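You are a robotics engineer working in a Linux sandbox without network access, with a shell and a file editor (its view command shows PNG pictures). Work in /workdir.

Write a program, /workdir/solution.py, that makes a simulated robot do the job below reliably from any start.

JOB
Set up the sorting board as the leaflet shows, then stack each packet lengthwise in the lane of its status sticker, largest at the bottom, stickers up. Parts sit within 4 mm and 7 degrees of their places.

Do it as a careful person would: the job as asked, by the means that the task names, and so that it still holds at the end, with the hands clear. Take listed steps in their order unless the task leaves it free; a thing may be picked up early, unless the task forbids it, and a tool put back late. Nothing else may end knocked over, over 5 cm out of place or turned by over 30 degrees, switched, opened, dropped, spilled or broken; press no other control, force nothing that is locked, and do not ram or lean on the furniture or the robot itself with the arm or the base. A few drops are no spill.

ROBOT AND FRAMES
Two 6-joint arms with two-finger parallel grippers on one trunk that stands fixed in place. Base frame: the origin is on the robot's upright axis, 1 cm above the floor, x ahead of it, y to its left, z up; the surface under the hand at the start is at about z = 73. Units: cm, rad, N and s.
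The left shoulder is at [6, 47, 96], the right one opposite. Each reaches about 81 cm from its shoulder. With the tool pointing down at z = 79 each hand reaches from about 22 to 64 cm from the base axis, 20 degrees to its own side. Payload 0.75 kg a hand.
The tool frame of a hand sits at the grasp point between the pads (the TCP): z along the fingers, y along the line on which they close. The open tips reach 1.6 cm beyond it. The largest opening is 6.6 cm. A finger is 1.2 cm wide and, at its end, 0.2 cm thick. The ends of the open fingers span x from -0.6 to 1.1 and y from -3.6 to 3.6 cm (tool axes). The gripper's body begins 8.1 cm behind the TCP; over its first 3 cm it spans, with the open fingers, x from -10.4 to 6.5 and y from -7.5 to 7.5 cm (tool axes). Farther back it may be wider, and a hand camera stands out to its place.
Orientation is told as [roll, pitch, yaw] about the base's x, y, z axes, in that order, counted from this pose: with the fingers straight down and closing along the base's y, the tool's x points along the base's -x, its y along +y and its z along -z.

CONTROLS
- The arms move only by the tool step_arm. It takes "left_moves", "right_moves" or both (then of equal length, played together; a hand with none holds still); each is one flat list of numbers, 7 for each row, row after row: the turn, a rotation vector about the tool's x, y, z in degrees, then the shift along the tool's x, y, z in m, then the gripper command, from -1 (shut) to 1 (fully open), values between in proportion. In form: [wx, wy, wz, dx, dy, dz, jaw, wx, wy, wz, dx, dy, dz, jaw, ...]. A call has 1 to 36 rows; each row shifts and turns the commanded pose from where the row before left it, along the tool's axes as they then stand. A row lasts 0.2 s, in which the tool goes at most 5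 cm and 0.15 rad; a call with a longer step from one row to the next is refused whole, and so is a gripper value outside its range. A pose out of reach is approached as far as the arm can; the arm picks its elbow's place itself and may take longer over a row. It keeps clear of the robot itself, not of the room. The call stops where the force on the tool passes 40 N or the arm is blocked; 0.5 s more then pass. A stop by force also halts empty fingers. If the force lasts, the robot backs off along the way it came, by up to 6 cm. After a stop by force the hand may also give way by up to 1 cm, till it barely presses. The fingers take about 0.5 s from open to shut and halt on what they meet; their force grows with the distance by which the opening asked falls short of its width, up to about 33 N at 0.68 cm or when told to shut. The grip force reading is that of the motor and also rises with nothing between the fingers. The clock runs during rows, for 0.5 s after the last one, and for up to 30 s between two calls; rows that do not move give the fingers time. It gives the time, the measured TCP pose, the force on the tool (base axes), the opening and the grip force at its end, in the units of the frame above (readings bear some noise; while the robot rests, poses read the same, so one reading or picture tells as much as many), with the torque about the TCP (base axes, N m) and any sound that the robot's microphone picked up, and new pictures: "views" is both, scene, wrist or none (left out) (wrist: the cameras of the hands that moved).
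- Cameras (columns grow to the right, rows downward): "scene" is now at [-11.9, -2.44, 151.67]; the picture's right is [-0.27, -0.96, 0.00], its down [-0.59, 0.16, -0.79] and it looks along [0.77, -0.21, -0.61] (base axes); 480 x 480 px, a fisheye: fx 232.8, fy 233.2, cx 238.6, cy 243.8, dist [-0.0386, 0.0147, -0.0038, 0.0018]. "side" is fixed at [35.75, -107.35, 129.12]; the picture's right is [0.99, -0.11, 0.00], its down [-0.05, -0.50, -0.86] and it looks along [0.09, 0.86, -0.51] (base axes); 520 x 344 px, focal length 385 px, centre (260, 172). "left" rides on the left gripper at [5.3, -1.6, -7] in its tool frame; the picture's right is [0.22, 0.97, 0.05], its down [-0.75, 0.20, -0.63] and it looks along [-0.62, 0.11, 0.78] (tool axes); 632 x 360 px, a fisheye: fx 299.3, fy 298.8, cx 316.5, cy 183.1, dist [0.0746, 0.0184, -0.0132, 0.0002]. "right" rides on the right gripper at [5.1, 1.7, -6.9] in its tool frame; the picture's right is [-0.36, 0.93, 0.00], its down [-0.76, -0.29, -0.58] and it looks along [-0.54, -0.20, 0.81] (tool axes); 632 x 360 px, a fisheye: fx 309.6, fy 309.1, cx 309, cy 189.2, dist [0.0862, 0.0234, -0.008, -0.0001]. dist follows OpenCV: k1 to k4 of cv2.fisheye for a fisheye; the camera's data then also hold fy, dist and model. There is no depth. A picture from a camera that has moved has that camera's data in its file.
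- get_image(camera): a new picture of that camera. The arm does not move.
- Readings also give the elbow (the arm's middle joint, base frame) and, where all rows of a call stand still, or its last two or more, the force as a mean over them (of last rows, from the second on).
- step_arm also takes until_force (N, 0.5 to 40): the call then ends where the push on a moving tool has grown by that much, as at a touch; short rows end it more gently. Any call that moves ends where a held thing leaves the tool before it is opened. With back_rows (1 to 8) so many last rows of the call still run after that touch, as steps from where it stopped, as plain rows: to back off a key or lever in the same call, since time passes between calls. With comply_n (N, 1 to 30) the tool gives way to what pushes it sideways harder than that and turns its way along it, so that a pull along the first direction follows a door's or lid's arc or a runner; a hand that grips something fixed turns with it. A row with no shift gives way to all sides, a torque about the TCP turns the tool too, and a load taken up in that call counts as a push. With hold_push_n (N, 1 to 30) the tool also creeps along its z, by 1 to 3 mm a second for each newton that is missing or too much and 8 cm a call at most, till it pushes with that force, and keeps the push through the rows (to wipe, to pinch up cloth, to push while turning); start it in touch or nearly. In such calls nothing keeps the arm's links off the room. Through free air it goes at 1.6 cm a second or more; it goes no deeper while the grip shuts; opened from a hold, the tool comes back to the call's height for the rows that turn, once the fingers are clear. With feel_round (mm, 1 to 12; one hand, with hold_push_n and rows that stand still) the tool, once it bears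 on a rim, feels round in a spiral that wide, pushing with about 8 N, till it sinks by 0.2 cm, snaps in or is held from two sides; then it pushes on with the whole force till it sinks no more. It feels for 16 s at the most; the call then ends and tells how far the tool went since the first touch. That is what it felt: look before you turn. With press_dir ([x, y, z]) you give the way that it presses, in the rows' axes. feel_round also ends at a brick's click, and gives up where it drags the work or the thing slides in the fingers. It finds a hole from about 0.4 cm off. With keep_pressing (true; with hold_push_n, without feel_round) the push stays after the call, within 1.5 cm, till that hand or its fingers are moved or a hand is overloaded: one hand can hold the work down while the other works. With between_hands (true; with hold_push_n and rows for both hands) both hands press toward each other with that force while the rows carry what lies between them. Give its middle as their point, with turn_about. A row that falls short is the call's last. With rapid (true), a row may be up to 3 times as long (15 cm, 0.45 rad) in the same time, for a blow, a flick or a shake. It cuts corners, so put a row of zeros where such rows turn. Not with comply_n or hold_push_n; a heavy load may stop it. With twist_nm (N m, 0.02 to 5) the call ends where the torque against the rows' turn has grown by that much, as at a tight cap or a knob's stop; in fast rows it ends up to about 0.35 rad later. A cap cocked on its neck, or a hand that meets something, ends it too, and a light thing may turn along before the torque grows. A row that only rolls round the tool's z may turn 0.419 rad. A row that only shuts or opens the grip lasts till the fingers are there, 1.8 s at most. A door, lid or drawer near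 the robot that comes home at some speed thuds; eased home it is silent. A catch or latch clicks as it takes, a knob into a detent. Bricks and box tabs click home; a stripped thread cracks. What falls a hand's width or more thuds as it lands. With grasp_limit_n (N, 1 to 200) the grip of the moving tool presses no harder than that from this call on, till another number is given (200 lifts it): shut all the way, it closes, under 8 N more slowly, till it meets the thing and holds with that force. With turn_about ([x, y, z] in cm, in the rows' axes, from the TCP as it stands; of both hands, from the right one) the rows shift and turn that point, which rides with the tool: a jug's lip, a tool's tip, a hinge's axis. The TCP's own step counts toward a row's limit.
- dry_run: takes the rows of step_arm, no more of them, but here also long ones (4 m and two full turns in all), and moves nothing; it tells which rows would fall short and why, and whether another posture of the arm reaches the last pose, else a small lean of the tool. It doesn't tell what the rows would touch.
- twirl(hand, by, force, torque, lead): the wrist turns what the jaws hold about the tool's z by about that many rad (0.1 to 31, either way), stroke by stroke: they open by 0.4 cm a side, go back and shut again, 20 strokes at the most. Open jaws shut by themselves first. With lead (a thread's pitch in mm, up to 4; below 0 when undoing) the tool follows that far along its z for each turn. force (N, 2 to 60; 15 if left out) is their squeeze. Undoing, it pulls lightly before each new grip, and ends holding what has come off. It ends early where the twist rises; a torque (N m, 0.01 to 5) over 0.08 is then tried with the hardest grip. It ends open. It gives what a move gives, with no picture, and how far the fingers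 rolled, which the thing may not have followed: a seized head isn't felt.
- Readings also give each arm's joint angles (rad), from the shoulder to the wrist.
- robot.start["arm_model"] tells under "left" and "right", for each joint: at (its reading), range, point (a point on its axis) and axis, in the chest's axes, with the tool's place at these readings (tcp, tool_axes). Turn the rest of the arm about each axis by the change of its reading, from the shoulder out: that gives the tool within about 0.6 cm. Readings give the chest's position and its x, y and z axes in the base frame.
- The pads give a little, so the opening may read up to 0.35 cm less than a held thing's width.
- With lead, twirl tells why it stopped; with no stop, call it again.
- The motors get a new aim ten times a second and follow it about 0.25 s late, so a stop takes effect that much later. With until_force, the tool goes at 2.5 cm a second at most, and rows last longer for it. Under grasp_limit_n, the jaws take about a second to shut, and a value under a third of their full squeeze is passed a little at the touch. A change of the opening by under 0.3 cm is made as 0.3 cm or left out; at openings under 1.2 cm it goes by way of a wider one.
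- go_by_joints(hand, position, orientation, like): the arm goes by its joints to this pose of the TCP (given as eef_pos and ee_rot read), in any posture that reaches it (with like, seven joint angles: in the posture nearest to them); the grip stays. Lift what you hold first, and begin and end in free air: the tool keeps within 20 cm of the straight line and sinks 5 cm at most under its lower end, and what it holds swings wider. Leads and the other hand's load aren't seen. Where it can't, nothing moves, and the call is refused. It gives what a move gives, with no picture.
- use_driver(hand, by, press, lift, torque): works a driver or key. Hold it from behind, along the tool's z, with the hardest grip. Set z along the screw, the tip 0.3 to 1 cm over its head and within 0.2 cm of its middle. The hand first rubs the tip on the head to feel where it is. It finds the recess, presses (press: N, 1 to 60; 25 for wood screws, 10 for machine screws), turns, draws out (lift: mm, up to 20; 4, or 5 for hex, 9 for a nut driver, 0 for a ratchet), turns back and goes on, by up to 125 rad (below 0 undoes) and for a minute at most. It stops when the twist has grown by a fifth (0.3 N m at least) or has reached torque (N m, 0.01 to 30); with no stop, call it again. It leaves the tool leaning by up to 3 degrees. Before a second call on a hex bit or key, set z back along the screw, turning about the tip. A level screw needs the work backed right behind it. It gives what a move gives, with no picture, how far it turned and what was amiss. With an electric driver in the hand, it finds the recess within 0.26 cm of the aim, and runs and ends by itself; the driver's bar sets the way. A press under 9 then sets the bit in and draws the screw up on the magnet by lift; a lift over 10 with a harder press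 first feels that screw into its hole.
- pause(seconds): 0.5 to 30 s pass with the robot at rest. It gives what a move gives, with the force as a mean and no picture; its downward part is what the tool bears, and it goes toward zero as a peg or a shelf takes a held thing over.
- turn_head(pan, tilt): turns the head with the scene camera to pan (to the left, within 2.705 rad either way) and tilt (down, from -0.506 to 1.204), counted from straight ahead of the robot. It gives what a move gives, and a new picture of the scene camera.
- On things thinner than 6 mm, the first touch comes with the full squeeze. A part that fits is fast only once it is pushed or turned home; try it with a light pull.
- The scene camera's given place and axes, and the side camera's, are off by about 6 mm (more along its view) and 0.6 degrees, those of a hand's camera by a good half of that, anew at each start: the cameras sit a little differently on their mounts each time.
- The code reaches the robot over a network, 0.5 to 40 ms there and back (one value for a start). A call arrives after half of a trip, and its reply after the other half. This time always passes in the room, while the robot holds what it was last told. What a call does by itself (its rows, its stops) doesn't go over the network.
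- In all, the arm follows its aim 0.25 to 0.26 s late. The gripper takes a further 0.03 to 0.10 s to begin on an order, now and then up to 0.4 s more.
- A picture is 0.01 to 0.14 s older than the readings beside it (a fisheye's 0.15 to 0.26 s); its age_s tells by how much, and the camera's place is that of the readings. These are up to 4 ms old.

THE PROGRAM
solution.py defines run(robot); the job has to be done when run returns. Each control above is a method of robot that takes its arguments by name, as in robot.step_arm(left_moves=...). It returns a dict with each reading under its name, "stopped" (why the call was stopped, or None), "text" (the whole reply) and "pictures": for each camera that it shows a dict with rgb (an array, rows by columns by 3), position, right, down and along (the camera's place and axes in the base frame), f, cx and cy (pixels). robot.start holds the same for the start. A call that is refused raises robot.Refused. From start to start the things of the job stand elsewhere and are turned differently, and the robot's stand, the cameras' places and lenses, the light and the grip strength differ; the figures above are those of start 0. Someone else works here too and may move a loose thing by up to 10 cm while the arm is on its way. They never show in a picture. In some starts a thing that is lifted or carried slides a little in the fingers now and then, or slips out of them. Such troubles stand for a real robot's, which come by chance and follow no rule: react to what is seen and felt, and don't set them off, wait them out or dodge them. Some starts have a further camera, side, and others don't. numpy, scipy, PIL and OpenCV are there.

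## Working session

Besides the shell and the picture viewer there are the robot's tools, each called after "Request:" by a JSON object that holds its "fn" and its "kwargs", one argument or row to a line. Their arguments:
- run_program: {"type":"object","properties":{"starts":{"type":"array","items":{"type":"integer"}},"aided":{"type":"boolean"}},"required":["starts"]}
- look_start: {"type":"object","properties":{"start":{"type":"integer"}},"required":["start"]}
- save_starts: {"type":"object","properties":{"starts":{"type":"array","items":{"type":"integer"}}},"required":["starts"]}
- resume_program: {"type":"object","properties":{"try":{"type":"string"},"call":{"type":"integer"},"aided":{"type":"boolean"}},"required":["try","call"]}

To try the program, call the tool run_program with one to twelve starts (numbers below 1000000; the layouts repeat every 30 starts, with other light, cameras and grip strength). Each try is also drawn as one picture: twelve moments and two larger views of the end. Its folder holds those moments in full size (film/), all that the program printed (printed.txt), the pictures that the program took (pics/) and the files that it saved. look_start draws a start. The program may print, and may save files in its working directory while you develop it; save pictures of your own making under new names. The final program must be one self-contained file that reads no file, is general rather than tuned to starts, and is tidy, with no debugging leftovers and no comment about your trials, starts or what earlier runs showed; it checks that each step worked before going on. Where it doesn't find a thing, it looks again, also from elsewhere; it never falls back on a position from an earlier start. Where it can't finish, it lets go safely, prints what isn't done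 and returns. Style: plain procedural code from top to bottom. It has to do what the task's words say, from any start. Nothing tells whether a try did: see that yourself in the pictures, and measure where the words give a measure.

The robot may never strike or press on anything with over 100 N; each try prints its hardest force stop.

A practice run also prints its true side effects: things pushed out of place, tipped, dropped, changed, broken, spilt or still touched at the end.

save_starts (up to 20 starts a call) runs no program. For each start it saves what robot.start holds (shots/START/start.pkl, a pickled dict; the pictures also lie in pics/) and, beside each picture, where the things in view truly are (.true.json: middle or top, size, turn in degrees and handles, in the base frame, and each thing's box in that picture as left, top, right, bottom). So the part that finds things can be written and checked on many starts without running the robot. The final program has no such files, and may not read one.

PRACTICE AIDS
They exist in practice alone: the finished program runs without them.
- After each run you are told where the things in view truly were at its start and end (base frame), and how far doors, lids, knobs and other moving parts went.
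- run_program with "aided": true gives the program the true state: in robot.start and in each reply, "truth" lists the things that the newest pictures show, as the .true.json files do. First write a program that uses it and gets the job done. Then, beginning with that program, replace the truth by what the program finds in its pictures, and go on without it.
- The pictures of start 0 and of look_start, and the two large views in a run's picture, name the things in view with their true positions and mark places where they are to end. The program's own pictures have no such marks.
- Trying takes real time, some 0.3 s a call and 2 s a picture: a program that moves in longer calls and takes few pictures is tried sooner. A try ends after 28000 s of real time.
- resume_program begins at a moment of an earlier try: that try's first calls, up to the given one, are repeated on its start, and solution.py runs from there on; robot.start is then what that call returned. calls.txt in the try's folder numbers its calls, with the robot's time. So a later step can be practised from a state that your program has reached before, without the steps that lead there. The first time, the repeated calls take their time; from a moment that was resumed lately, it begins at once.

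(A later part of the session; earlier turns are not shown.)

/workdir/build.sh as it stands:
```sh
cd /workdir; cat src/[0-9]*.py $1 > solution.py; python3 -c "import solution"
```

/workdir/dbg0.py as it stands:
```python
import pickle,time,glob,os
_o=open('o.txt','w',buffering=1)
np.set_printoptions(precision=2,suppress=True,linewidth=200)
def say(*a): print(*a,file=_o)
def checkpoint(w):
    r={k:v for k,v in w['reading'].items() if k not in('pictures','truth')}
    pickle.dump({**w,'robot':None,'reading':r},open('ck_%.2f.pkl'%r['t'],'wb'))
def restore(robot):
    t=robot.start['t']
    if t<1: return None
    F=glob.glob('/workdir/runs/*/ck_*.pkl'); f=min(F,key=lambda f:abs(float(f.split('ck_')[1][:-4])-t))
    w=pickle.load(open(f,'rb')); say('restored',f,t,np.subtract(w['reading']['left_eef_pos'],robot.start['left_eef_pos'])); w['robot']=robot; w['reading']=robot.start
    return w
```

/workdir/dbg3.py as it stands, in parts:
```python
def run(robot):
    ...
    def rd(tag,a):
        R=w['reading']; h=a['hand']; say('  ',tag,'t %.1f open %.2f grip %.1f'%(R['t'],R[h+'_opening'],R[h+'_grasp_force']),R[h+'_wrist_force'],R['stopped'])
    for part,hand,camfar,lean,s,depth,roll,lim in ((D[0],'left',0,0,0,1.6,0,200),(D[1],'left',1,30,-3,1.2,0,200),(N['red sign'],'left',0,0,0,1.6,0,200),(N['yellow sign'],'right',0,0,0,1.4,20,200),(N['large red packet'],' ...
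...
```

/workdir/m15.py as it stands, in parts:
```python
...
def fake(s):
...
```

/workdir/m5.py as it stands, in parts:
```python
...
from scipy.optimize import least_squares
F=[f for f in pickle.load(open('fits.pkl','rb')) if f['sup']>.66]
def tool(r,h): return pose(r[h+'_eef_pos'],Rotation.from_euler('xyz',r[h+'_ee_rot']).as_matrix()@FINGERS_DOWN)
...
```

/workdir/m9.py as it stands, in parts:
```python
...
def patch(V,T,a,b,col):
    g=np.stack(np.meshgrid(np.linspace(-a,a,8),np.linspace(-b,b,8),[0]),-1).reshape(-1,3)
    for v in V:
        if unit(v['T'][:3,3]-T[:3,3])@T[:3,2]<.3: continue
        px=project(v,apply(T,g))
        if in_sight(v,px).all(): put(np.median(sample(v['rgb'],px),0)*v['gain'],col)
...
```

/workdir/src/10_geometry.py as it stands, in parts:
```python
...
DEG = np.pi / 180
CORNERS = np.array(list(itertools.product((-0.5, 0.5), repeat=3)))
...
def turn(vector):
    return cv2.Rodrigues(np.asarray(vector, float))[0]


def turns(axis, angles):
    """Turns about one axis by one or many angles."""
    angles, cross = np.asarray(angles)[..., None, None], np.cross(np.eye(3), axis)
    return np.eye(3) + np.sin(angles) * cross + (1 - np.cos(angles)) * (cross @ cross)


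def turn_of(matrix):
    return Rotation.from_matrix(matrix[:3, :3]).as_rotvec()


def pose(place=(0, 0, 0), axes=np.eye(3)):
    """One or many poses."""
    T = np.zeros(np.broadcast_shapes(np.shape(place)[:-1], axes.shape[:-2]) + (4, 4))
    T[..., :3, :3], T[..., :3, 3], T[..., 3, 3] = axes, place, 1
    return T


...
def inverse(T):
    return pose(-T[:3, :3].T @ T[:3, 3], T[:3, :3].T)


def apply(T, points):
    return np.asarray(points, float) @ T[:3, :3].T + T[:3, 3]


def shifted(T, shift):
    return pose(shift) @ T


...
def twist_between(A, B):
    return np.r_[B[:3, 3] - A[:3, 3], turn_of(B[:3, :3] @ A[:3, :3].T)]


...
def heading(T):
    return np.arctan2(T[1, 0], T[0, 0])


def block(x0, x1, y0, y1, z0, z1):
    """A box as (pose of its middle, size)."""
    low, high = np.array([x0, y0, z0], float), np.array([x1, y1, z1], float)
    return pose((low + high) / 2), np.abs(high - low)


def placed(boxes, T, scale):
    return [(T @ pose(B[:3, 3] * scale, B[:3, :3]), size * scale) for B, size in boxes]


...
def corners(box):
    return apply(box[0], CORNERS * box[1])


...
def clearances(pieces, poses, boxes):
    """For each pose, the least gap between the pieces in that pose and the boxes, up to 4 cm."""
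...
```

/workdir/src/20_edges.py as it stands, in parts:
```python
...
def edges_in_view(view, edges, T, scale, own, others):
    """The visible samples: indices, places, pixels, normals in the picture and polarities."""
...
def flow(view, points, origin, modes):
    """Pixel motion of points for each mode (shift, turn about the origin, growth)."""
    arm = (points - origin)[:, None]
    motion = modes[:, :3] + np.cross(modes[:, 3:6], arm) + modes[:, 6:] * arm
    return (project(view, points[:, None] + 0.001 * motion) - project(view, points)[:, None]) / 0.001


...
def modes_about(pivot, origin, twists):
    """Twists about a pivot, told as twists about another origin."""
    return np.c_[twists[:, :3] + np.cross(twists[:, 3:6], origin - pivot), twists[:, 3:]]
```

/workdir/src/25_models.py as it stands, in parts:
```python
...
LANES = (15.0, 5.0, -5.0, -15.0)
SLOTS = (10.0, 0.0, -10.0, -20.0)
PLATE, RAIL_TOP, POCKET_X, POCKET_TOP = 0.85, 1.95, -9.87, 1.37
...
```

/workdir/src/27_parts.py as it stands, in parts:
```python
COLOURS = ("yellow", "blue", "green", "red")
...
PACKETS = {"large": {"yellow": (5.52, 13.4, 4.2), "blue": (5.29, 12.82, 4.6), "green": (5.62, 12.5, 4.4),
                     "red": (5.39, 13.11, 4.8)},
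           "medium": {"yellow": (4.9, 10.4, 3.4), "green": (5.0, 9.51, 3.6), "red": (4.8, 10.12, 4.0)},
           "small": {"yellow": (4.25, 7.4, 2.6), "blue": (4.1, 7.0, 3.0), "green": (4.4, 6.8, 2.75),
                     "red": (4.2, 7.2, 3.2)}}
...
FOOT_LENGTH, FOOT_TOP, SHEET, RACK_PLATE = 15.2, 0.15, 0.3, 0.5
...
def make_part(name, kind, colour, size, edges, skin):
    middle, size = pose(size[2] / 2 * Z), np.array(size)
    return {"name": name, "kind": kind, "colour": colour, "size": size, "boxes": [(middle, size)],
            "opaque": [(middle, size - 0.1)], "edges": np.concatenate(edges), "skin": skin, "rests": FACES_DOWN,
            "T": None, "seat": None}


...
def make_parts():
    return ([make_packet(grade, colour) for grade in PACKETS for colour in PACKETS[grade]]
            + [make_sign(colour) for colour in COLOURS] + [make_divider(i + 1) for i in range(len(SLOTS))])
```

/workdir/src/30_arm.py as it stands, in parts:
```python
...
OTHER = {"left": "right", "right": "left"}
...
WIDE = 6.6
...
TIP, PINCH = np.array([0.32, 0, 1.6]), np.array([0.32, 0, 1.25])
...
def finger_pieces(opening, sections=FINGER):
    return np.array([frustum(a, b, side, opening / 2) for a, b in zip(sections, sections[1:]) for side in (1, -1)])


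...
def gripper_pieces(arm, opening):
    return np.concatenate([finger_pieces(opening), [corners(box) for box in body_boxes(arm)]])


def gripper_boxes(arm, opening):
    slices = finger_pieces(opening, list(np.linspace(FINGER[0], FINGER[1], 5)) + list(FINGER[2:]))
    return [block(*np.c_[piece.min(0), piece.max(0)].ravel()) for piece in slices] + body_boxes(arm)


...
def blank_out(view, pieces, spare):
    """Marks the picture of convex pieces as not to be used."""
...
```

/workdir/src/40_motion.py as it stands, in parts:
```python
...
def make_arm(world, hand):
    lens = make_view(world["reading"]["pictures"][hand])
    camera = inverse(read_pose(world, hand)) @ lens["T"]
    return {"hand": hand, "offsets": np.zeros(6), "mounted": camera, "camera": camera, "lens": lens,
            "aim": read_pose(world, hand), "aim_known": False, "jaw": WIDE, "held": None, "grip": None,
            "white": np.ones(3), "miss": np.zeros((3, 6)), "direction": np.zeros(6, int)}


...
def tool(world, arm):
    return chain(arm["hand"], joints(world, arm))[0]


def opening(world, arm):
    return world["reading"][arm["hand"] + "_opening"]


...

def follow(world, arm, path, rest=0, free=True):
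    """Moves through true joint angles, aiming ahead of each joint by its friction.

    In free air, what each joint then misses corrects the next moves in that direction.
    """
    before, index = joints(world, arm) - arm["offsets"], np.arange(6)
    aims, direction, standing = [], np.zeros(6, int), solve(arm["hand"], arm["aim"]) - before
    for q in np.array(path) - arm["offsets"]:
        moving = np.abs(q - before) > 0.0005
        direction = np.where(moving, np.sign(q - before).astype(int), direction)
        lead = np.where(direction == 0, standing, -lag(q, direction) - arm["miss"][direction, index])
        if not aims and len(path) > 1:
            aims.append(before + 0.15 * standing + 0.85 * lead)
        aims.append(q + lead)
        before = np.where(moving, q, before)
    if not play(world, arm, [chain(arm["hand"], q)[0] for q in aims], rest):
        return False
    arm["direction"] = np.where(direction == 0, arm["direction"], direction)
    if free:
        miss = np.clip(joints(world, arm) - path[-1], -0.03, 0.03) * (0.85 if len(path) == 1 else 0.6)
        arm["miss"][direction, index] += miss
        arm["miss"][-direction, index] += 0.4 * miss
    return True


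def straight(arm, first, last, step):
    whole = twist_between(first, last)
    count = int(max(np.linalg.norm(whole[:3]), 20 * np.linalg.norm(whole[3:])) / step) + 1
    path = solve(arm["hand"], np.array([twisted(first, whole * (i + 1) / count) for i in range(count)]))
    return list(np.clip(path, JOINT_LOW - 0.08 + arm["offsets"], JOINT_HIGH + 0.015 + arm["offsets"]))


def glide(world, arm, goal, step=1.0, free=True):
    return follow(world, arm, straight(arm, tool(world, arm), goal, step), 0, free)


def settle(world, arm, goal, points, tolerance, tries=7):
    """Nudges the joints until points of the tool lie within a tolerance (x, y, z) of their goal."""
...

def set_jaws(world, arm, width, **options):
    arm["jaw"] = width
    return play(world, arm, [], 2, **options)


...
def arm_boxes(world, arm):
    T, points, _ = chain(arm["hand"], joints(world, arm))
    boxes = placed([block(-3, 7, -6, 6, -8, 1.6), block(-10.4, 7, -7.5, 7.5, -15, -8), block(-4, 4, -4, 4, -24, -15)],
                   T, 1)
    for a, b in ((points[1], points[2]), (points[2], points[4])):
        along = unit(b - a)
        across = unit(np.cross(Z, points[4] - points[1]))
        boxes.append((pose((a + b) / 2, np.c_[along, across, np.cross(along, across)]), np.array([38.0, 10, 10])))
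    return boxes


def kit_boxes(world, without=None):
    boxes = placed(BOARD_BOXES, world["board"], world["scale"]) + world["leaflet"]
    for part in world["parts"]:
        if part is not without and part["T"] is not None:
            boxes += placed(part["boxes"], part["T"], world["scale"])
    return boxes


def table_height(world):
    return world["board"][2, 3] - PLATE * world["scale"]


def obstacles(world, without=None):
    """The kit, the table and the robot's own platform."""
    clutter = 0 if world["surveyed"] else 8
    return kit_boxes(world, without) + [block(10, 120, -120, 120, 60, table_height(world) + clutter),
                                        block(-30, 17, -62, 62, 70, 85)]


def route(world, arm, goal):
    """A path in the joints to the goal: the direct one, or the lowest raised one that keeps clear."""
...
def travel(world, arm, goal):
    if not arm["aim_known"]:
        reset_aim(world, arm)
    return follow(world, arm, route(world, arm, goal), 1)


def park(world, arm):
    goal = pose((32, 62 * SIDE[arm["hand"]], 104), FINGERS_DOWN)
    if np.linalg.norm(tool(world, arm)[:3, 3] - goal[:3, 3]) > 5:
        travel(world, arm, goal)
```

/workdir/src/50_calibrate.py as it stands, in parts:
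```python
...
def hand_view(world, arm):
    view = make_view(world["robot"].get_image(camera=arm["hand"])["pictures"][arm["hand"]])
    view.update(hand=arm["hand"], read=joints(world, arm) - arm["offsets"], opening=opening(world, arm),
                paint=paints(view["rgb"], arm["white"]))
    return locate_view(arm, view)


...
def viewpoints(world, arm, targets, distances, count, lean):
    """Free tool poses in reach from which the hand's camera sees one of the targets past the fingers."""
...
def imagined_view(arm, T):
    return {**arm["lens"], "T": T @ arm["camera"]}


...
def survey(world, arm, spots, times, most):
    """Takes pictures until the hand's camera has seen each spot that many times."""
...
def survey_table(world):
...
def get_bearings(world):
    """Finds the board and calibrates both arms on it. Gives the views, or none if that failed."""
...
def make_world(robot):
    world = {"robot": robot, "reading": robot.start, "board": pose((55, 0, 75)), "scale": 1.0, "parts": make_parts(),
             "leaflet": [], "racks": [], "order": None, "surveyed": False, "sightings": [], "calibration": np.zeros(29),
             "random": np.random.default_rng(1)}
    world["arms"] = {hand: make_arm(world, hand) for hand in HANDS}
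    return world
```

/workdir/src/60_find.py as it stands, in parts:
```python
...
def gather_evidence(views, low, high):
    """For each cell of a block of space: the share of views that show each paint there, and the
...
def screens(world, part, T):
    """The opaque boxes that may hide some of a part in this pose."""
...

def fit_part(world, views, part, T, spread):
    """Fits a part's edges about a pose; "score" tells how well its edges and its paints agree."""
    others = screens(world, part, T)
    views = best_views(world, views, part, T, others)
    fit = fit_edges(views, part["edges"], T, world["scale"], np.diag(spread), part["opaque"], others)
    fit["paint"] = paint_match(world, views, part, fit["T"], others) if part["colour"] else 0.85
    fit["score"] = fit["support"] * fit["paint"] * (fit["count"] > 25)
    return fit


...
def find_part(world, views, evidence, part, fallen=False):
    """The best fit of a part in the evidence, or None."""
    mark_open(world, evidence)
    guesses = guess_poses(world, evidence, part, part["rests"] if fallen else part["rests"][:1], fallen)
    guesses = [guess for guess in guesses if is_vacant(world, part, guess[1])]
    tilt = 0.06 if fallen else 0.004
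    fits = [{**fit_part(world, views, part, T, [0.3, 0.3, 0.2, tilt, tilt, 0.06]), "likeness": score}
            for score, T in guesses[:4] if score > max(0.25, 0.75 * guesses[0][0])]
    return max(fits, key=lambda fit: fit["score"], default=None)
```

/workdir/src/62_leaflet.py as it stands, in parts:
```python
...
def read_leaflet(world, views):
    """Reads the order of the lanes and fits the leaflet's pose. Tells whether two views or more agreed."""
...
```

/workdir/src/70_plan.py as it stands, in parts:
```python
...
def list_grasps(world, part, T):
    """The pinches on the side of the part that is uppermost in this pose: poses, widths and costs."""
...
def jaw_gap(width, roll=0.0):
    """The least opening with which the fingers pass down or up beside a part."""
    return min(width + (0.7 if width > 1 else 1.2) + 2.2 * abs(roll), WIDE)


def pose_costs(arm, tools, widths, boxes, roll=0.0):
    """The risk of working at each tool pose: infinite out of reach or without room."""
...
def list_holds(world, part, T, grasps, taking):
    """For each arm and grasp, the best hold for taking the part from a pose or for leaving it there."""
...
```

View /workdir/v/a.png

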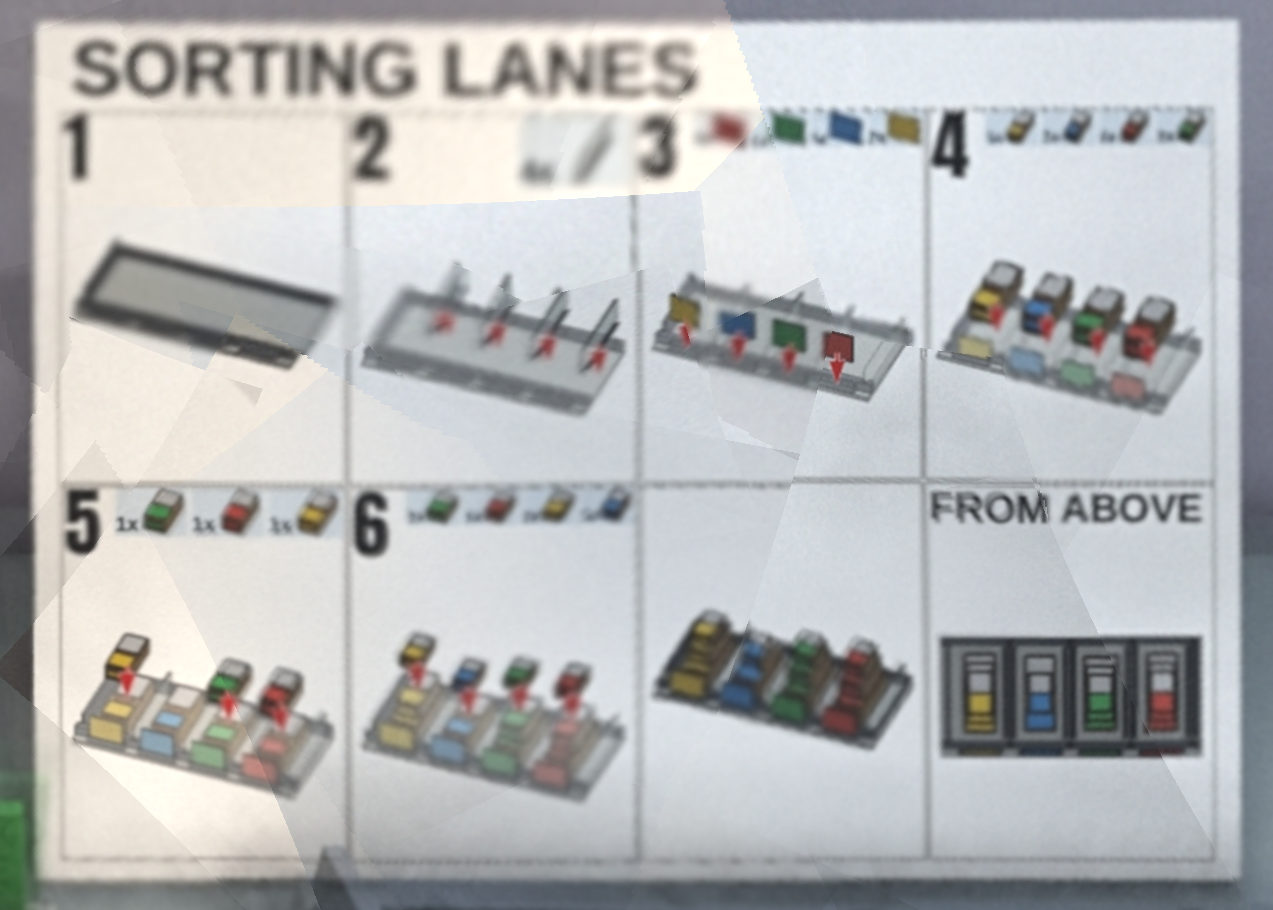

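```bash
cd /workdir
python3 - <<'EOF'
import re
def sub(f,a,b,n=1):
    s=open(f).read(); assert s.count(a)>=1,(f,a); open(f,'w').write(s.replace(a,b) if n==0 else s.replace(a,b,n))
sub('src/60_find.py','def fit_part(world, views, part, T, spread):','def fit_part(world, views, part, T, modes):')
sub('src/60_find.py','world["scale"], np.diag(spread), part','world["scale"], modes, part')
sub('src/60_find.py','T, [0.3, 0.3, 0.2, tilt, tilt, 0.06]), "likeness"','T, np.diag([0.3, 0.3, 0.2, tilt, tilt, 0.06])), "likeness"')
sub('src/40_motion.py','''    return kit_boxes(world, without) + [block(10, 120, -120, 120, 60, table_height(world) + clutter),
                                        block(-30, 17, -62, 62, 70, 85)]''','''    return (kit_boxes(world, without) + world["racks"]
            + [block(10, 120, -120, 120, 60, table_height(world) + clutter), block(-30, 17, -62, 62, 70, 85)])''')
sub('src/40_motion.py','"""The kit, the table','"""The kit, the signs\' racks, the table')
sub('src/40_motion.py','''np.array([38.0, 10, 10])))
    return boxes''','''np.array([38.0, 10, 10])))
    return boxes + (placed(arm["held"]["boxes"], T @ arm["grip"], world["scale"]) if arm["held"] else [])''')
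sub('src/40_motion.py','def follow(world, arm, path, rest=0, free=True):','def follow(world, arm, path, free=True):')
sub('src/40_motion.py','for q in aims], rest):','for q in aims], 1):')
sub('src/40_motion.py','goal, step), 0, free)','goal, step), free)')
sub('src/40_motion.py','route(world, arm, goal), 1)','route(world, arm, goal))')
sub('src/27_parts.py','"T": None, "seat": None}','"T": None, "seat": None, "step": None, "tries": 0}')
sub('src/50_calibrate.py','"leaflet": [], "racks": [], "order": None, "surveyed": False, "sightings": [], "calibration": np.zeros(29),\n             "random"','"leaflet": [], "racks": [], "table": None, "order": None, "surveyed": False, "sightings": [],\n             "calibration": np.zeros(29), "random"')
EOF
cat > src/64_stock.py <<'EOF'
# ---------------------------------------------------------------- taking stock

RACK_BOXES = [block(-3, 3, -6.5, 6.5, -RACK_PLATE, 0), block(-1.9, 1.9, -4.6, 4.6, 0, 1.0)]
HALF_TURN = pose(axes=turn(np.pi * Z))
LYING_STILL = np.diag([0.2, 0.2, 0.06, 0.005, 0.005, 0.03])


def table_evidence(world, views):
    middle, height = world["board"][:3, 3], table_height(world)
    return gather_evidence(views, (middle[0] - 35, middle[1] - 58, height), (middle[0] + 28, middle[1] + 58, height + 6.7))


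def take_stock(world):
    """Calibrates, reads the leaflet and finds the parts. Tells whether the work can begin."""
    views = get_bearings(world)
    if not views:
        return False
    views += survey_table(world)
    if not read_leaflet(world, views):
        return False
    evidence = table_evidence(world, views)
    for part in world["parts"]:
        fit = find_part(world, views, evidence, part)
        if fit and fit["score"] > 0.25:
            part["T"] = fit["T"]
    world["surveyed"] = True
    note_table(world)
    assign_seats(world)
    return True


def note_table(world):
    """The table spans at least the things that stand on it, and each sign stands on a rack."""
    feet = np.concatenate([corners(box) for box in kit_boxes(world) if box is not world["leaflet"][0]])
    world["table"] = cv2.convexHull(feet[:, :2].astype(np.float32))
    for part in world["parts"]:
        if part["kind"] == "sign" and part["T"] is not None and part["T"][2, 2] > 0.9:
            world["racks"] += placed(RACK_BOXES, part["T"], world["scale"])


def assign_seats(world):
    """Gives each part its pose on the board and its step: dividers, signs, then packets by size."""
    scale, lengthwise, stacks = world["scale"], turn(-np.pi / 2 * Z), dict.fromkeys(COLOURS, 0.0)
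    dividers = [part for part in world["parts"] if part["kind"] == "divider"]
    for part, y in zip(sorted(dividers, key=lambda part: 0 if part["T"] is None else -part["T"][1, 3]), SLOTS):
        part.update(seat=pose(scale * y * Y, lengthwise), step=0)
    for colour, y in zip(world["order"], LANES):
        for part in [part for part in world["parts"] if part["colour"] == colour]:
            if part["kind"] == "sign":
                part.update(seat=pose(scale * (POCKET_X * X + y * Y)), step=1)
            else:
                part.update(seat=pose(scale * (y * Y + stacks[colour] * Z), lengthwise),
                            step=2 + list(PACKETS).index(part["name"].split()[0]))
                stacks[colour] += part["size"][2]


def ways_round(part, T):
    """Signs and dividers may sit either way round."""
    return [T] if part["kind"] == "packet" else [T, T @ HALF_TURN]


def misfit(world, part, T, goal):
    """How far the part's middle is from where it is to be, and by what angle it is turned."""
    middle = pose(part["size"][2] * world["scale"] / 2 * Z)
    twists = [twist_between(way @ middle, T @ middle) for way in ways_round(part, goal)]
    return np.linalg.norm(twists[0][:3]), min(np.linalg.norm(twist[3:]) for twist in twists)


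def is_seated(world, part, distance=0.3, angle=5.5 * DEG):
    return part["T"] is not None and np.less(misfit(world, part, part["T"], world["board"] @ part["seat"]),
                                             (distance, angle)).all()


EOF
cat > src/72_moves.py <<'EOF'
# ---------------------------------------------------------------- planning moves
# A move takes a part with one hold ("take") and leaves it with another ("leave") in a pose "T",
# which lies "depth" deep in a slot or pocket.

DEPTHS = {"packet": 0.0, "sign": POCKET_TOP, "divider": RAIL_TOP}


def cheapest(options):
    return min(options, key=lambda option: option["cost"], default=None)


def list_stops(world, part):
    """Poses in which a part can wait for another grasp, and their costs: empty pockets or free table."""
    boxes, scale = kit_boxes(world, part) + world["racks"], world["scale"]
    if part["kind"] == "sign":
        stops = np.array([way for y in LANES
                          for way in ways_round(part, world["board"] @ pose(scale * (POCKET_X * X + y * Y)))])
        free = clearances(corners(block(-0.5, 0.5, -3, 3, 2.5, 6))[None], stops, boxes) > 0.2
        return stops[free], np.zeros(free.sum())
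    x, y, across, along = cv2.boundingRect(world["table"])
    spots = [(a, b, table_height(world)) for a in range(x, x + across, 3) for b in range(y, y + along, 3)
             if cv2.pointPolygonTest(world["table"], (a, b), True) > 4]
    stops = pose(np.array(spots)[:, None], turns(Z, np.arange(0, 360, 15) * DEG)).reshape(-1, 4, 4)
    room = clearances(((CORNERS + Z / 2) * (part["size"] * scale + 2 * X))[None], stops, boxes)
    return stops[room > 0.8], 2 * np.exp(-room[room > 0.8])


def leg_costs(world, holds, stops, boxes):
    """For each stop and hold: the cost of the hold and of its grasp at that stop (without boxes, by reach alone)."""
    costs = np.full((len(stops), len(holds) + 1), np.inf)
    for i, hold in enumerate(holds):
        arm, tools = world["arms"][hold["hand"]], stops @ hold["grasp"]
        costs[:, i] = hold["cost"] + pose_costs(arm, tools, np.full(len(tools), hold["width"]), boxes)
    return costs


def varied(holds):
    """The cheapest hold for each arm and orientation."""
    kinds = {}
    for hold in sorted(holds, key=lambda hold: hold["cost"]):
        kinds.setdefault((hold["hand"], *hold["grasp"][:3, :3].round(2).ravel()), hold)
    return list(kinds.values())


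def relay_move(world, part, takes, leaves):
    """The best move to a stop from which one of the last holds can take the part, or else nearer to that."""
    (stops, own_costs), takes, leaves = list_stops(world, part), varied(takes), varied(leaves)
    goal = world["board"] @ part["seat"]
    for boxes, keep in (([], 80), (obstacles(world, part), 1)):
        first = leg_costs(world, takes, stops, boxes)
        farther = 12 + np.abs(stops[:, 1, 3] - goal[1, 3]) / 8 - stops[:, :3, 1] @ goal[:3, 1]
        costs = own_costs + first.min(1) + np.minimum(leg_costs(world, leaves, stops, boxes).min(1), farther)
        best = np.argsort(costs)[:keep]
        if not np.isfinite(costs).any():
            return None
        stops, own_costs = stops[best], own_costs[best]
    take = takes[first[best[0]].argmin()]
    return {"take": take, "leave": {**take, "tool": stops[0] @ take["grasp"], "roll": 0.0}, "T": stops[0],
            "depth": POCKET_TOP * world["scale"] * (part["kind"] == "sign"), "last": False,
            "cost": costs[best[0]] + REGRASP_COST}


def best_move(world, part, grasps, takes):
    """The cheapest way toward the part's seat that begins with one of these holds."""
    goals, moves = ways_round(part, world["board"] @ part["seat"]), []
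    for goal in goals:
        moves += [{"take": takes[key], "leave": leave, "T": goal, "depth": DEPTHS[part["kind"]] * world["scale"],
                   "last": True, "cost": takes[key]["cost"] + leave["cost"]}
                  for key, leave in list_holds(world, part, goal, grasps, False).items() if key in takes]
    if takes and (not moves or cheapest(moves)["cost"] > cheapest(takes.values())["cost"] + REGRASP_COST):
        upright = list_grasps(world, part, goals[0])
        leaves = [hold for goal in goals for hold in list_holds(world, part, goal, upright, False).values()]
        moves += filter(None, [relay_move(world, part, takes.values(), leaves)])
    return cheapest(moves)


def plan_move(world, part):
    grasps = list_grasps(world, part, part["T"])
    return best_move(world, part, grasps, list_holds(world, part, part["T"], grasps, True))


def present_grasp(arm):
    return inverse(arm["grip"])[None], np.array([arm["width"]]), np.zeros(1)


def plan_carry(world, arm):
    """Like plan_move, for a part that is in the hand."""
    take = {"hand": arm["hand"], "grasp": inverse(arm["grip"]), "width": arm["width"], "cost": 0.0}
    return best_move(world, arm["held"], present_grasp(arm), {(arm["hand"], 0): take})


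EOF
cat > m18.py <<'EOF'
from m15 import *
for s in range(int(sys.argv[1]),int(sys.argv[2])):
    w=fake(s); note_table(w); assign_seats(w); t0=time.time(); out=[]
    for p in sorted(w['parts'],key=lambda p:(p['step'],-abs((w['board']@p['seat'])[1,3]))):
        o=''
        if p['T'] is not None:
            for i in range(4):
                m=plan_move(w,p)
                if m is None: o+='NONE'; break
                o+=m['take']['hand'][0]+'%.0f'%(m['take']['cost']+m['leave']['cost']); p['T']=m['T']
                if m['last']: break
            out.append(''.join(x[0] for x in p['name'].split())+':'+o)
        p['T']=w['board']@p['seat']
    print(s,'%.0fs'%(time.time()-t0),' '.join(out),flush=True)
EOF
(python3 m18.py 0 15 > a.txt 2>&1 &  python3 m18.py 15 30 > b.txt 2>&1; wait); cat a.txt b.txt
```

```text
0 12s d2:r0 d4:r0 d3:r0 d1:r0 rs:l0r0 gs:l0r0 bs:r1 ys:r2 lrp:l0r1 lgp:l2r1 lbp:l0r1 lyp:r0l3 mrp:r0 mgp:r0 myp:l3 sbp:r1
1 10s d2:r0 d4:r0 d3:l0 d1:r1 rs:r0 ys:l1 gs:l1 bs:r0 lrp:l0r1 lyp:r0l1 lgp:r1 lbp:r3 mrp:l0r0 myp:l0 mgp:l0r0 sbp:l0l1
2 8s d2:r0 d4:r0 d1:r0 d3:r0 rs:r0 gs:l4r0 bs:r0 ys:l1 lrp:r1 lgp:l0r1 lbp:r1 lyp:r1 mrp:l0r0 mgp:r0 myp:r1 sbp:l0r0
3 10s d2:r0 d3:r0 d4:l1 d1:r1 rs:l6r1 ys:l5 gs:r2 bs:r3 lrp:l0r1 lyp:r0l2 lgp:l1r2 lbp:r0l3 mrp:l0r0 myp:l0 mgp:l0r1 sbp:r0l2
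4 11s d4:r0 d2:r0 d1:r0 d3:l0 rs:r0 ys:l2 gs:l2 bs:r0 lrp:l0r1 lgp:l0r1 lyp:r0l1 lbp:r2 mrp:l1r0 mgp:l0r0 myp:r0l0 sbp:l1
5 8s d2:r0 d3:l0 d4:r0 d1:l0 ys:r0l0 rs:l0 bs:l0 gs:r0 lyp:r0l1 lrp:l0r1 lbp:l1 lgp:r2 myp:l0 mrp:r0 mgp:l4 sbp:l0
6 8s d2:r0 d4:r0 d1:r0 d3:r0 rs:r0 gs:l0r0 bs:r0 ys:l0 lrp:r2 lgp:r1 lbp:r1 lyp:r2 mrp:l0r0 mgp:l1r0 myp:l1 sbp:l0r0
7 9s d2:r0 d4:r0 d1:r0 d3:r0 rs:r0 gs:r0 bs:l0r0 ys:l1 lrp:r1 lgp:l0r1 lbp:r1 lyp:r2 mrp:l0r0 mgp:r0 myp:l0r0 sbp:l1r0
8 11s d4:r0 d2:r0 d1:r0 d3:r1 rs:r3 gs:l2r1 bs:l4 ys:r6 lrp:l0r1 lgp:l0r1 lbp:l0r2 lyp:r1l3 mrp:l8r0 mgp:r0 myp:r0l1 sbp:l0r1
9 12s d2:r0 d3:l0 d4:r0 d1:r1 ys:l0 rs:r1 bs:l0 gs:r1 lyp:r0l1 lrp:l0r1 lbp:r0l1 lgp:l0r2 myp:r0l0 mrp:l0r0 mgp:r1 sbp:r0l1
10 11s d4:r0 d2:r0 d1:l0 d3:r1 rs:l3r0 ys:r1 gs:l2 bs:r0 lrp:l0r1 lyp:r0l1 lgp:l0r1 lbp:r3 mrp:l0r0 myp:l0 mgp:r1 sbp:l1
11 9s d2:r0 d4:r0 d3:r0 d1:l0 rs:l0r0 gs:l2 ys:r2 bs:r1 lrp:l0r1 lgp:l0r1 lyp:r0l1 lbp:r2 mrp:l0r0 mgp:r1 myp:l0 sbp:l2
12 10s d2:r0 d4:r0 d1:r0 d3:r0 rs:l2r1 gs:l1r0 bs:r0 ys:r0 lrp:r2 lgp:l0r1 lbp:r1 lyp:r2 mrp:r3 mgp:r0 myp:r1 sbp:l0r0
13 13s d4:r0 d2:r0 d3:r0 d1:r0 rs:l6r0 gs:l12r0 bs:r0 ys:r0 lrp:l0r1 lgp:l1r1 lbp:r1 lyp:r1r3 mrp:l0r0 mgp:r0 myp:l0r1 sbp:l0r1
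14 9s d2:r0 d4:r0 d1:l0 d3:r1 rs:r1 ys:l0 gs:l0 bs:r1 lrp:r1 lyp:l1 lgp:l0r2 lbp:r0l2 mrp:r0 myp:l0 mgp:l0r0 sbp:l0l1
15 7s d4:r0 d2:r0 d3:r0 d1:r0 rs:l0r0 gs:r0 bs:r0 ys:l0 lrp:r1 lgp:l0r1 lbp:r1 lyp:r1 mrp:r2 mgp:r0 myp:r1 sbp:l1r0
16 10s d4:l0 d1:l0 d2:r0 d3:l1 ys:l0 bs:r3l0 gs:l0 rs:r2 lyp:r0l1 lbp:l1 lgp:r0l1 lrp:l0r1 myp:l0 mgp:r0l0 mrp:l0r0 sbp:l0
17 9s d2:r0 d4:r0 d3:r0 d1:r0 rs:l0r0 gs:r0 bs:l1 ys:r0 lrp:l0r1 lgp:l0r1 lbp:r1 lyp:r4 mrp:r0 mgp:r0 myp:l1 sbp:l1r1
18 9s d2:r0 d4:r0 d3:r1 d1:l0 rs:r0 ys:l3 gs:l4 bs:r0 lrp:l0r1 lgp:r1 lyp:r0l2 lbp:l2 mrp:l0r0 mgp:r1 myp:l0 sbp:l0l1
19 9s d4:r0 d2:r0 d3:r0 d1:l0 rs:r0 gs:l1 ys:r0 bs:l0 lrp:l0r1 lgp:r1 lyp:r0l1 lbp:r1 mrp:l0r0 mgp:l0r0 myp:l0 sbp:l1
20 8s d2:r0 d4:r0 d3:r0 d1:l0 rs:r1 gs:l1 ys:l0 bs:r1 lrp:r2 lgp:l0r1 lyp:r0l1 lbp:r1 mrp:l0r0 mgp:r0 myp:l0 sbp:r1
21 12s d2:r0 d4:r0 d1:r0 d3:l1 rs:r1 gs:r1 ys:l2 bs:l3 lrp:l0r1 lgp:l0r2 lyp:r0l2 lbp:r0r4 mrp:l0r0 mgp:l0r0 myp:r0l1 sbp:l0r2
22 11s d4:r0 d2:r0 d3:r0 d1:l0 rs:l2r0 gs:l1 ys:r0 bs:r0 lrp:l0r1 lgp:r1 lyp:r0l1 lbp:r3 mrp:l1r0 mgp:r0 myp:l0 sbp:l0r1
23 7s d4:r0 d2:r0 d1:r0 d3:l0 rs:r0 gs:l2 ys:r0 bs:l1 lrp:r1 lgp:l0r1 lyp:l1 lbp:r2 mrp:r0 mgp:l0r1 myp:l0 sbp:l1
24 11s d2:r0 d4:r0 d3:r0 d1:r0 rs:l1r0 gs:r0 bs:r0 ys:l0 lrp:l0r1 lgp:l0r1 lbp:r1 lyp:r2 mrp:l0r0 mgp:r0 myp:l1 sbp:l0r0
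25 8s d4:r0 d2:r0 d1:r0 d3:l0 rs:l0r0 gs:r1 ys:r2 bs:l0 lrp:r1 lgp:l0r1 lyp:l2 lbp:r1 mrp:l0r0 mgp:l0r0 myp:l0 sbp:r1
26 9s d2:r0 d4:r0 d3:r0 d1:r0 rs:l0r0 gs:l2r0 bs:r0 ys:r0 lrp:r1 lgp:l0r1 lbp:r1 lyp:r2 mrp:r0 mgp:l0r0 myp:l3 sbp:l0r0
27 9s d4:r0 d2:r0 d3:r1 d1:r0 rs:l2r0 gs:r0 bs:r0 ys:l2 lrp:r1 lgp:l0r1 lbp:r1 lyp:l0r1 mrp:r0 mgp:r0 myp:r3 sbp:l0r0
28 9s d2:r0 d4:r0 d1:r0 d3:l0 rs:r0 ys:l3 gs:r0 bs:l3 lrp:r1 lgp:l0r1 lyp:r0l2 lbp:l2 mrp:l0r0 mgp:r1 myp:l0 sbp:l1
29 9s d4:r0 d2:r0 d1:r0 d3:r0 rs:l0r0 gs:r0 bs:r1 ys:l0 lrp:l0r1 lgp:l0r1 lbp:r1 lyp:r2 mrp:r0 mgp:r0 myp:l1 sbp:l0r0
```

```bash
cd /workdir && cat > src/66_watch.py <<'EOF'
# ---------------------------------------------------------------- keeping track of the parts

GOOD_FIT = 0.25


def make_way(world, arm):
    park(world, world["arms"][OTHER[arm["hand"]]])


def go_to_see(world, arm, part, T):
    """Brings a free hand's camera to where it measures the part in this pose best. Tells whether it could."""
    other = world["arms"][OTHER[arm["hand"]]]
    boxes = screens(world, part, T) + placed(gripper_boxes(other, opening(world, other)), tool(world, other), 1)

    def worth(place):
        view = imagined_view(arm, place)
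        _, points, _, normal, _ = edges_in_view(view, part["edges"][::2], T, world["scale"], part["opaque"], boxes)
        motion = np.einsum("nmk,nk->nm", flow(view, points, T[:3, 3], np.diag([0.1] * 3 + [0.02] * 3 + [0])), normal)
        return np.linalg.slogdet(motion.T @ motion + np.eye(7))[1]

    poses = viewpoints(world, arm, T[None, :3, 3], (18, 42), 100, 55)
    arm["jaw"] = WIDE
    return len(poses) > 0 and travel(world, arm, max(poses, key=worth))


def confirm(world, views, part, modes=LYING_STILL):
    """Measures a part about the pose where it is thought to be. Tells whether it is there."""
    fit = fit_part(world, views, part, part["T"], modes)
    if fit["score"] > GOOD_FIT:
        part["T"] = fit["T"]
    return fit["score"] > GOOD_FIT


def search_near(world, part, place):
    """Looks for a part around a place."""
    arm = world["arms"]["left" if place[1] > 0 else "right"]
    make_way(world, arm)
    height, arm["jaw"] = table_height(world), WIDE
    spots = np.array([(place[0] + x, place[1] + y, height + 2) for x in range(-14, 15, 4) for y in range(-14, 15, 4)])
    world["surveyed"] = False
    views = survey(world, arm, spots, 4, 6)
    world["surveyed"], part["T"] = True, None
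    evidence = gather_evidence(views, (place[0] - 22, place[1] - 22, height), (place[0] + 22, place[1] + 22, height + 15))
    fits = filter(None, [find_part(world, views, evidence, part, fallen) for fallen in (False, True)])
    fit = max(fits, key=lambda fit: fit["score"], default=None)
    if fit and fit["score"] > GOOD_FIT:
        part["T"] = fit["T"]


EOF
cat > src/80_handle.py <<'EOF'
# ---------------------------------------------------------------- taking and leaving parts

GRIP_FORCE = {"packet": 12, "sign": 200, "divider": 200}


def roomiest_gap(world, arm, part, hold):
    """The opening that leaves the fingers most room between the part and its neighbours."""
    boxes, width = obstacles(world, part), hold["width"]
    return max(np.linspace(jaw_gap(width, hold["roll"]), jaw_gap(width + 1.6, hold["roll"]), 5),
               key=lambda gap: min(clearances(finger_pieces(gap), hold["tool"][None], boxes)[0], (gap - width) / 2))


def is_holding(world, arm):
    return -min(0.5, arm["width"] - 0.06) < opening(world, arm) - arm["width"] < 0.5


def rise(world, arm, height):
    """Straight up, slowly at first."""
    here = tool(world, arm)
    first = shifted(here, min(height, 2.0) * Z)
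    path = straight(arm, here, first, 0.5) + (straight(arm, first, shifted(here, height * Z), 1.2) if height > 2 else [])
    return follow(world, arm, path)


def squared_grip(seen, grasp):
    """The part's pose in the tool once the closing fingers have centred and squared it."""
    slip = pose(-PINCH) @ seen @ grasp @ pose(PINCH)
    return pose(PINCH + slip[:3, 3] * [1, 0, 1], turn(turn_of(slip) * Y)) @ pose(-PINCH) @ inverse(grasp)


def take(world, part, hold):
    """Picks a part up, measuring it again on the way. Tells whether it is in the hand."""
    arm, relative = world["arms"][hold["hand"]], inverse(part["T"]) @ hold["tool"]
    gap, tips = roomiest_gap(world, arm, part, hold), TIP + np.outer([1, -1], Y) * max(hold["width"] / 2, 2)
    top = max(corners(box)[:, 2].max() for box in placed(part["boxes"], part["T"], world["scale"]))
    above = top - apply(hold["tool"], finger_pieces(gap))[..., 2].min() + 0.6
    make_way(world, arm)
    arm["jaw"] = WIDE
    if not travel(world, arm, shifted(hold["tool"], HOVER * Z)):
        return False
    for height, tolerance in ((above, [0.12, 0.12, 0.3]), (0, [0.2, 0.2, 0.25])):
        if not confirm(world, [hand_view(world, arm)], part):
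            rise(world, arm, 4)
            search_near(world, part, part["T"][:3, 3])
            return False
        goal, arm["jaw"] = shifted(part["T"] @ relative, height * Z), gap
        if not (glide(world, arm, goal, 0.7) and settle(world, arm, goal, tips, tolerance, 3)):
            rise(world, arm, HOVER)
            return False
    seen = inverse(tool(world, arm)) @ part["T"]
    set_jaws(world, arm, 0, grasp_limit_n=GRIP_FORCE[part["kind"]])
    arm["width"] = hold["width"]
    if not is_holding(world, arm):
        set_jaws(world, arm, gap)
        rise(world, arm, HOVER)
        return False
    arm.update(held=part, grip=squared_grip(seen, hold["grasp"]))
    part["T"] = None
    rise(world, arm, HOVER)
    return True


def watched_view(world, watcher):
    """A picture by one hand in which the other hand's gripper is blanked out."""
    view, holder = hand_view(world, watcher), world["arms"][OTHER[watcher["hand"]]]
    blank_out(view, apply(tool(world, holder), gripper_pieces(holder, opening(world, holder))), 1)
    return view


def measure_grip(world, arm, watcher):
    """Measures how the part lies in the hand. Tells whether it was seen there."""
    if not is_holding(world, arm):
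        return False
    views, here = [hand_view(world, arm)] + ([watched_view(world, watcher)] if watcher else []), tool(world, arm)
    thin, guess = arm["width"] < 1, here @ arm["grip"]
    for slide, swing in ((0.12, 0.03), (0.6, 0.15)):
        twists = np.diag([slide, 0.04, slide, 0.08 if thin else 0.02, swing, 0.02 if thin else 0.008])
        modes = modes_about(apply(here, PINCH), guess[:3, 3], twists @ np.kron(np.eye(2), here[:3, :3].T))
        fit = fit_part(world, views, arm["held"], guess, modes)
        if fit["score"] > GOOD_FIT:
            arm["grip"] = inverse(here) @ fit["T"]
            return True
    return False


def leaving_hold(world, arm, part, T):
    return list_holds(world, part, T, present_grasp(arm), False).get((arm["hand"], 0))


def lower(world, arm, move, watcher):
    """Lowers the held part from above into its place. Gives the hold there, or None if it did not get in."""
    part, depth = arm["held"], move["depth"]
    for height, tolerance in ((depth + 1.1, [0.15, 0.15, 0.4]), (depth + 0.25, [0.06, 0.08, 0.2])):
        hold = measure_grip(world, arm, watcher) and leaving_hold(world, arm, part, move["T"])
        if not hold:
            return None
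        goal = shifted(hold["tool"], height * Z)
        feet = apply(arm["grip"], (CORNERS[::2] + Z / 2) * np.maximum(part["size"], 4))
        if not (glide(world, arm, goal, 0.7) and settle(world, arm, goal, feet, tolerance)):
            return None
    if depth:
        glide(world, arm, shifted(hold["tool"], -0.1 * Z), 0.3, False)
        if not measure_grip(world, arm, watcher):
            return None
        ends = apply(inverse(move["T"]) @ tool(world, arm) @ arm["grip"], np.outer([0.5, -0.5], Y) * part["size"])
        if (np.abs(ends) > [0.45, 0.45, depth - 0.8]).any():
            return None
    return hold


def let_go(world, arm, hold):
    part = arm["held"]
    part["T"] = tool(world, arm) @ arm["grip"]
    set_jaws(world, arm, roomiest_gap(world, arm, part, hold))
    arm["held"] = None
    rise(world, arm, HOVER)


def carry(world, arm, move):
    """Brings the held part to its place and checks it there."""
    part, other = arm["held"], world["arms"][OTHER[arm["hand"]]]
    for _ in range(6):
        travel(world, arm, shifted(move["leave"]["tool"], HOVER * Z))
        if not is_holding(world, arm):
            break
        watcher = other if arm["width"] < 1 and go_to_see(world, other, part, shifted(move["T"], 3 * Z)) else None
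        hold = lower(world, arm, move, watcher)
        if hold:
            let_go(world, arm, hold)
            part["T"] = move["T"]
            set_jaws(world, arm, WIDE)
            if not confirm(world, [hand_view(world, arm)] + ([watched_view(world, watcher)] if watcher else []), part):
                search_near(world, part, move["T"][:3, 3])
            return
        if not is_holding(world, arm):
            break
        rise(world, arm, 4)
        move = plan_carry(world, arm) or move
    arm["held"] = None
    search_near(world, part, tool(world, arm)[:3, 3])


EOF
cat > src/90_run.py <<'EOF'
# ---------------------------------------------------------------- the job

def work(world):
    while True:
        waiting = [part for part in world["parts"] if not is_seated(world, part) and part["tries"] < 6
                   and part["T"] is not None]
        if not waiting:
            return
        part = min(waiting, key=lambda part: (part["step"], -abs((world["board"] @ part["seat"])[1, 3])))
        move = plan_move(world, part)
        part["tries"] += 1
        if move and take(world, part, move["take"]):
            carry(world, world["arms"][move["take"]["hand"]], move)


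def run(robot):
    world = make_world(robot)
    if take_stock(world):
        work(world)
    for arm in world["arms"].values():
        park(world, arm)
    for part in world["parts"]:
        if part["seat"] is None or not is_seated(world, part, 0.4, 7 * DEG):
            print("Not done:", part["name"])
EOF
sed -i 's/"held": None, "grip": None,$/"held": None, "grip": None, "width": 0,/' src/40_motion.py
cat > dbg5.py <<'EOF'

_W={}; _V=[]; _F=open('fits.pkl','wb')
def _t(): return '%6.1f #%d'%(_W['w']['reading']['t'],_W['robot'].n)
def _d(a):
    if isinstance(a,dict) and 'name' in a: return a['name']
    if isinstance(a,dict) and 'offsets' in a: return a['hand']
    if isinstance(a,dict) and 'take' in a: return 'move(%s -> %s at %s yaw %.0f last %s c%.1f)'%(_d(a['take']),_d(a['leave']),a['T'][:3,3].round(1),heading(a['T'])/DEG,a['last'],a['cost'])
    if isinstance(a,dict) and 'grasp' in a: g=a['grasp']; return '%s[l%.0f tip%s r%.0f c%.1f]'%(a['hand'][0],np.arcsin(np.clip(g[1,2],-1,1))/DEG,apply(g,TIP).round(1),a.get('roll',0)/DEG,a['cost'])
    if a is None or isinstance(a,(bool,np.bool_,int,str)): return str(a)
    if isinstance(a,float): return '%.2f'%a
    if isinstance(a,np.ndarray) and a.shape==(3,): return str(a.round(1))
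    return ''
def _wrap(name,pre=False,extra=None):
    f=globals().get(name)
    if f is None: return
    def g(*a,**k):
        if pre: say(_t(),'>',name,*filter(None,map(_d,a[1:])))
        n=_W['robot'].n; r=f(*a,**k)
        say(_t(),' ',name,*([] if pre else filter(None,map(_d,a[1:]))),'=',_d(r),extra(a,r,_W['robot'].n-n) if extra else '')
        return r
    globals()[name]=g
class _Robot:
    def __init__(s,r): s.r=r; s.n=0; s.p=0; s.start=r.start; s.Refused=r.Refused
    def __getattr__(s,k):
        def f(**kw):
            s.n+=1
            try: r=getattr(s.r,k)(**kw)
            except s.Refused as e: say('REFUSED',k,e); raise
            if r.get('stopped'): say(_t(),'STOPPED',r['stopped'])
            for l in r.get('text','').split('\n'):
                if 'sound' in l.lower() or 'heard' in l.lower(): say(_t(),'SOUND',l)
            return r
        return f
_fit_part=fit_part
def fit_part(w,views,part,T,modes):
    r=_fit_part(w,views,part,T,modes)
    if w['table'] is not None and len(views)<=3:
        n=len(_V); _V.append(0); d=twist_between(T,r['T'])
        say(_t(),'   fit%d'%n,part['name'],'v%d sup %.2f paint %.2f n %d'%(len(views),r['support'],r['paint'],r['count']),'mm',(d[:3]*10).round(1),'deg',(d[3:]/DEG).round(1))
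        pickle.dump({'n':n,'t':w['reading']['t'],'name':part['name'],'T':T,'modes':modes,'fit':r,'scale':w['scale'],'board':w['board'],'poses':[p['T'] for p in w['parts']],
          'views':[{**v,'rgb':cv2.imencode('.jpg',v['rgb'],[1,97,cv2.IMWRITE_JPEG_SAMPLING_FACTOR,cv2.IMWRITE_JPEG_SAMPLING_FACTOR_444])[1],'free':cv2.imencode('.png',v['free'])[1],'paint':cv2.imencode('.png',v['paint'])[1]} for v in views]},_F); _F.flush()
    return r
def _err(a,r,n):
    d=twist_between(a[2],tool(a[0],a[1])); return 'calls %d mm %s deg %.1f F %s'%(n,(d[:3]*10).round(1),np.linalg.norm(d[3:])/DEG,np.round(a[0]['reading'][a[1]['hand']+'_wrist_force']))
def _seat(w,p):
    if p['T'] is None or p['seat'] is None: return 'unknown'
    m=pose(p['size'][2]/2*Z); d=(inverse(w['board'])@p['T']@m-p['seat']@m)[:3,3]; return 'seat mm %s deg %.1f'%((d*10).round(1),misfit(w,p,p['T'],w['board']@p['seat'])[1]/DEG)
for _n in ('take','carry','lower','search_near','search','inspect','hand_over','make_room'): _wrap(_n,True)
for _n in ('plan_carry','go_to_see','let_go'): _wrap(_n)
_wrap('confirm',extra=lambda a,r,n:_seat(a[0],a[2]))
_wrap('settle',extra=_err); _wrap('glide',extra=_err)
_wrap('set_jaws',extra=lambda a,r,n:'open %.2f N %.1f'%(opening(a[0],a[1]),a[0]['reading'][a[1]['hand']+'_grasp_force']))
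_plan_move=plan_move
def plan_move(w,*a):
    checkpoint(w); r=_plan_move(w,*a); say('\n'+_t(),'PLAN',*map(_d,a),_d(r)); return r
_make_world=make_world; _take_stock=take_stock; _run=run
def make_world(robot):
    w=restore(robot); _W['resumed']=bool(w); f=_make_world(robot) if not w else w
    if w:
        for p,q in zip(w['parts'],make_parts()): p.update({k:v for k,v in q.items() if k not in p or k in('edges','skin','boxes','opaque','rests')})
        if 'patch' in globals(): patch(w)
    _W['w']=f; return f
def take_stock(w):
    if _W['resumed']: return True
    r=_take_stock(w); say(_t(),'stock',r,'k %.3f'%w['scale'],w['board'][:3,3],'%.1f'%(heading(w['board'])/DEG),w['order'],'missing',[p['name'] for p in w['parts'] if p['T'] is None]); return r
def run(robot):
    _W['robot']=_Robot(robot); t0=time.time()
    try: _run(_W['robot'])
    except Exception:
        import traceback; say(traceback.format_exc()); raise
    w=_W['w']; checkpoint(w)
    for p in w['parts']: say('END',p['name'],p['tries'],_seat(w,p))
    say('END',_t(),'real %.0f cpu %.0f'%(time.time()-t0,time.process_time()))
EOF
sh build.sh "dbg0.py dbg5.py"; df -h /workdir | tail -1; du -sh runs; head -5 runs/010_start0/calls.txt | cut -c1-200
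```

```text
/dev/vda        252G  2.2G   79G   3% /
560M	runs
1 0.8 s go_by_joints
2 6.6 s step_arm
3 7.3 s go_by_joints
4 13.1 s step_arm
5 14.3 s turn_head
```

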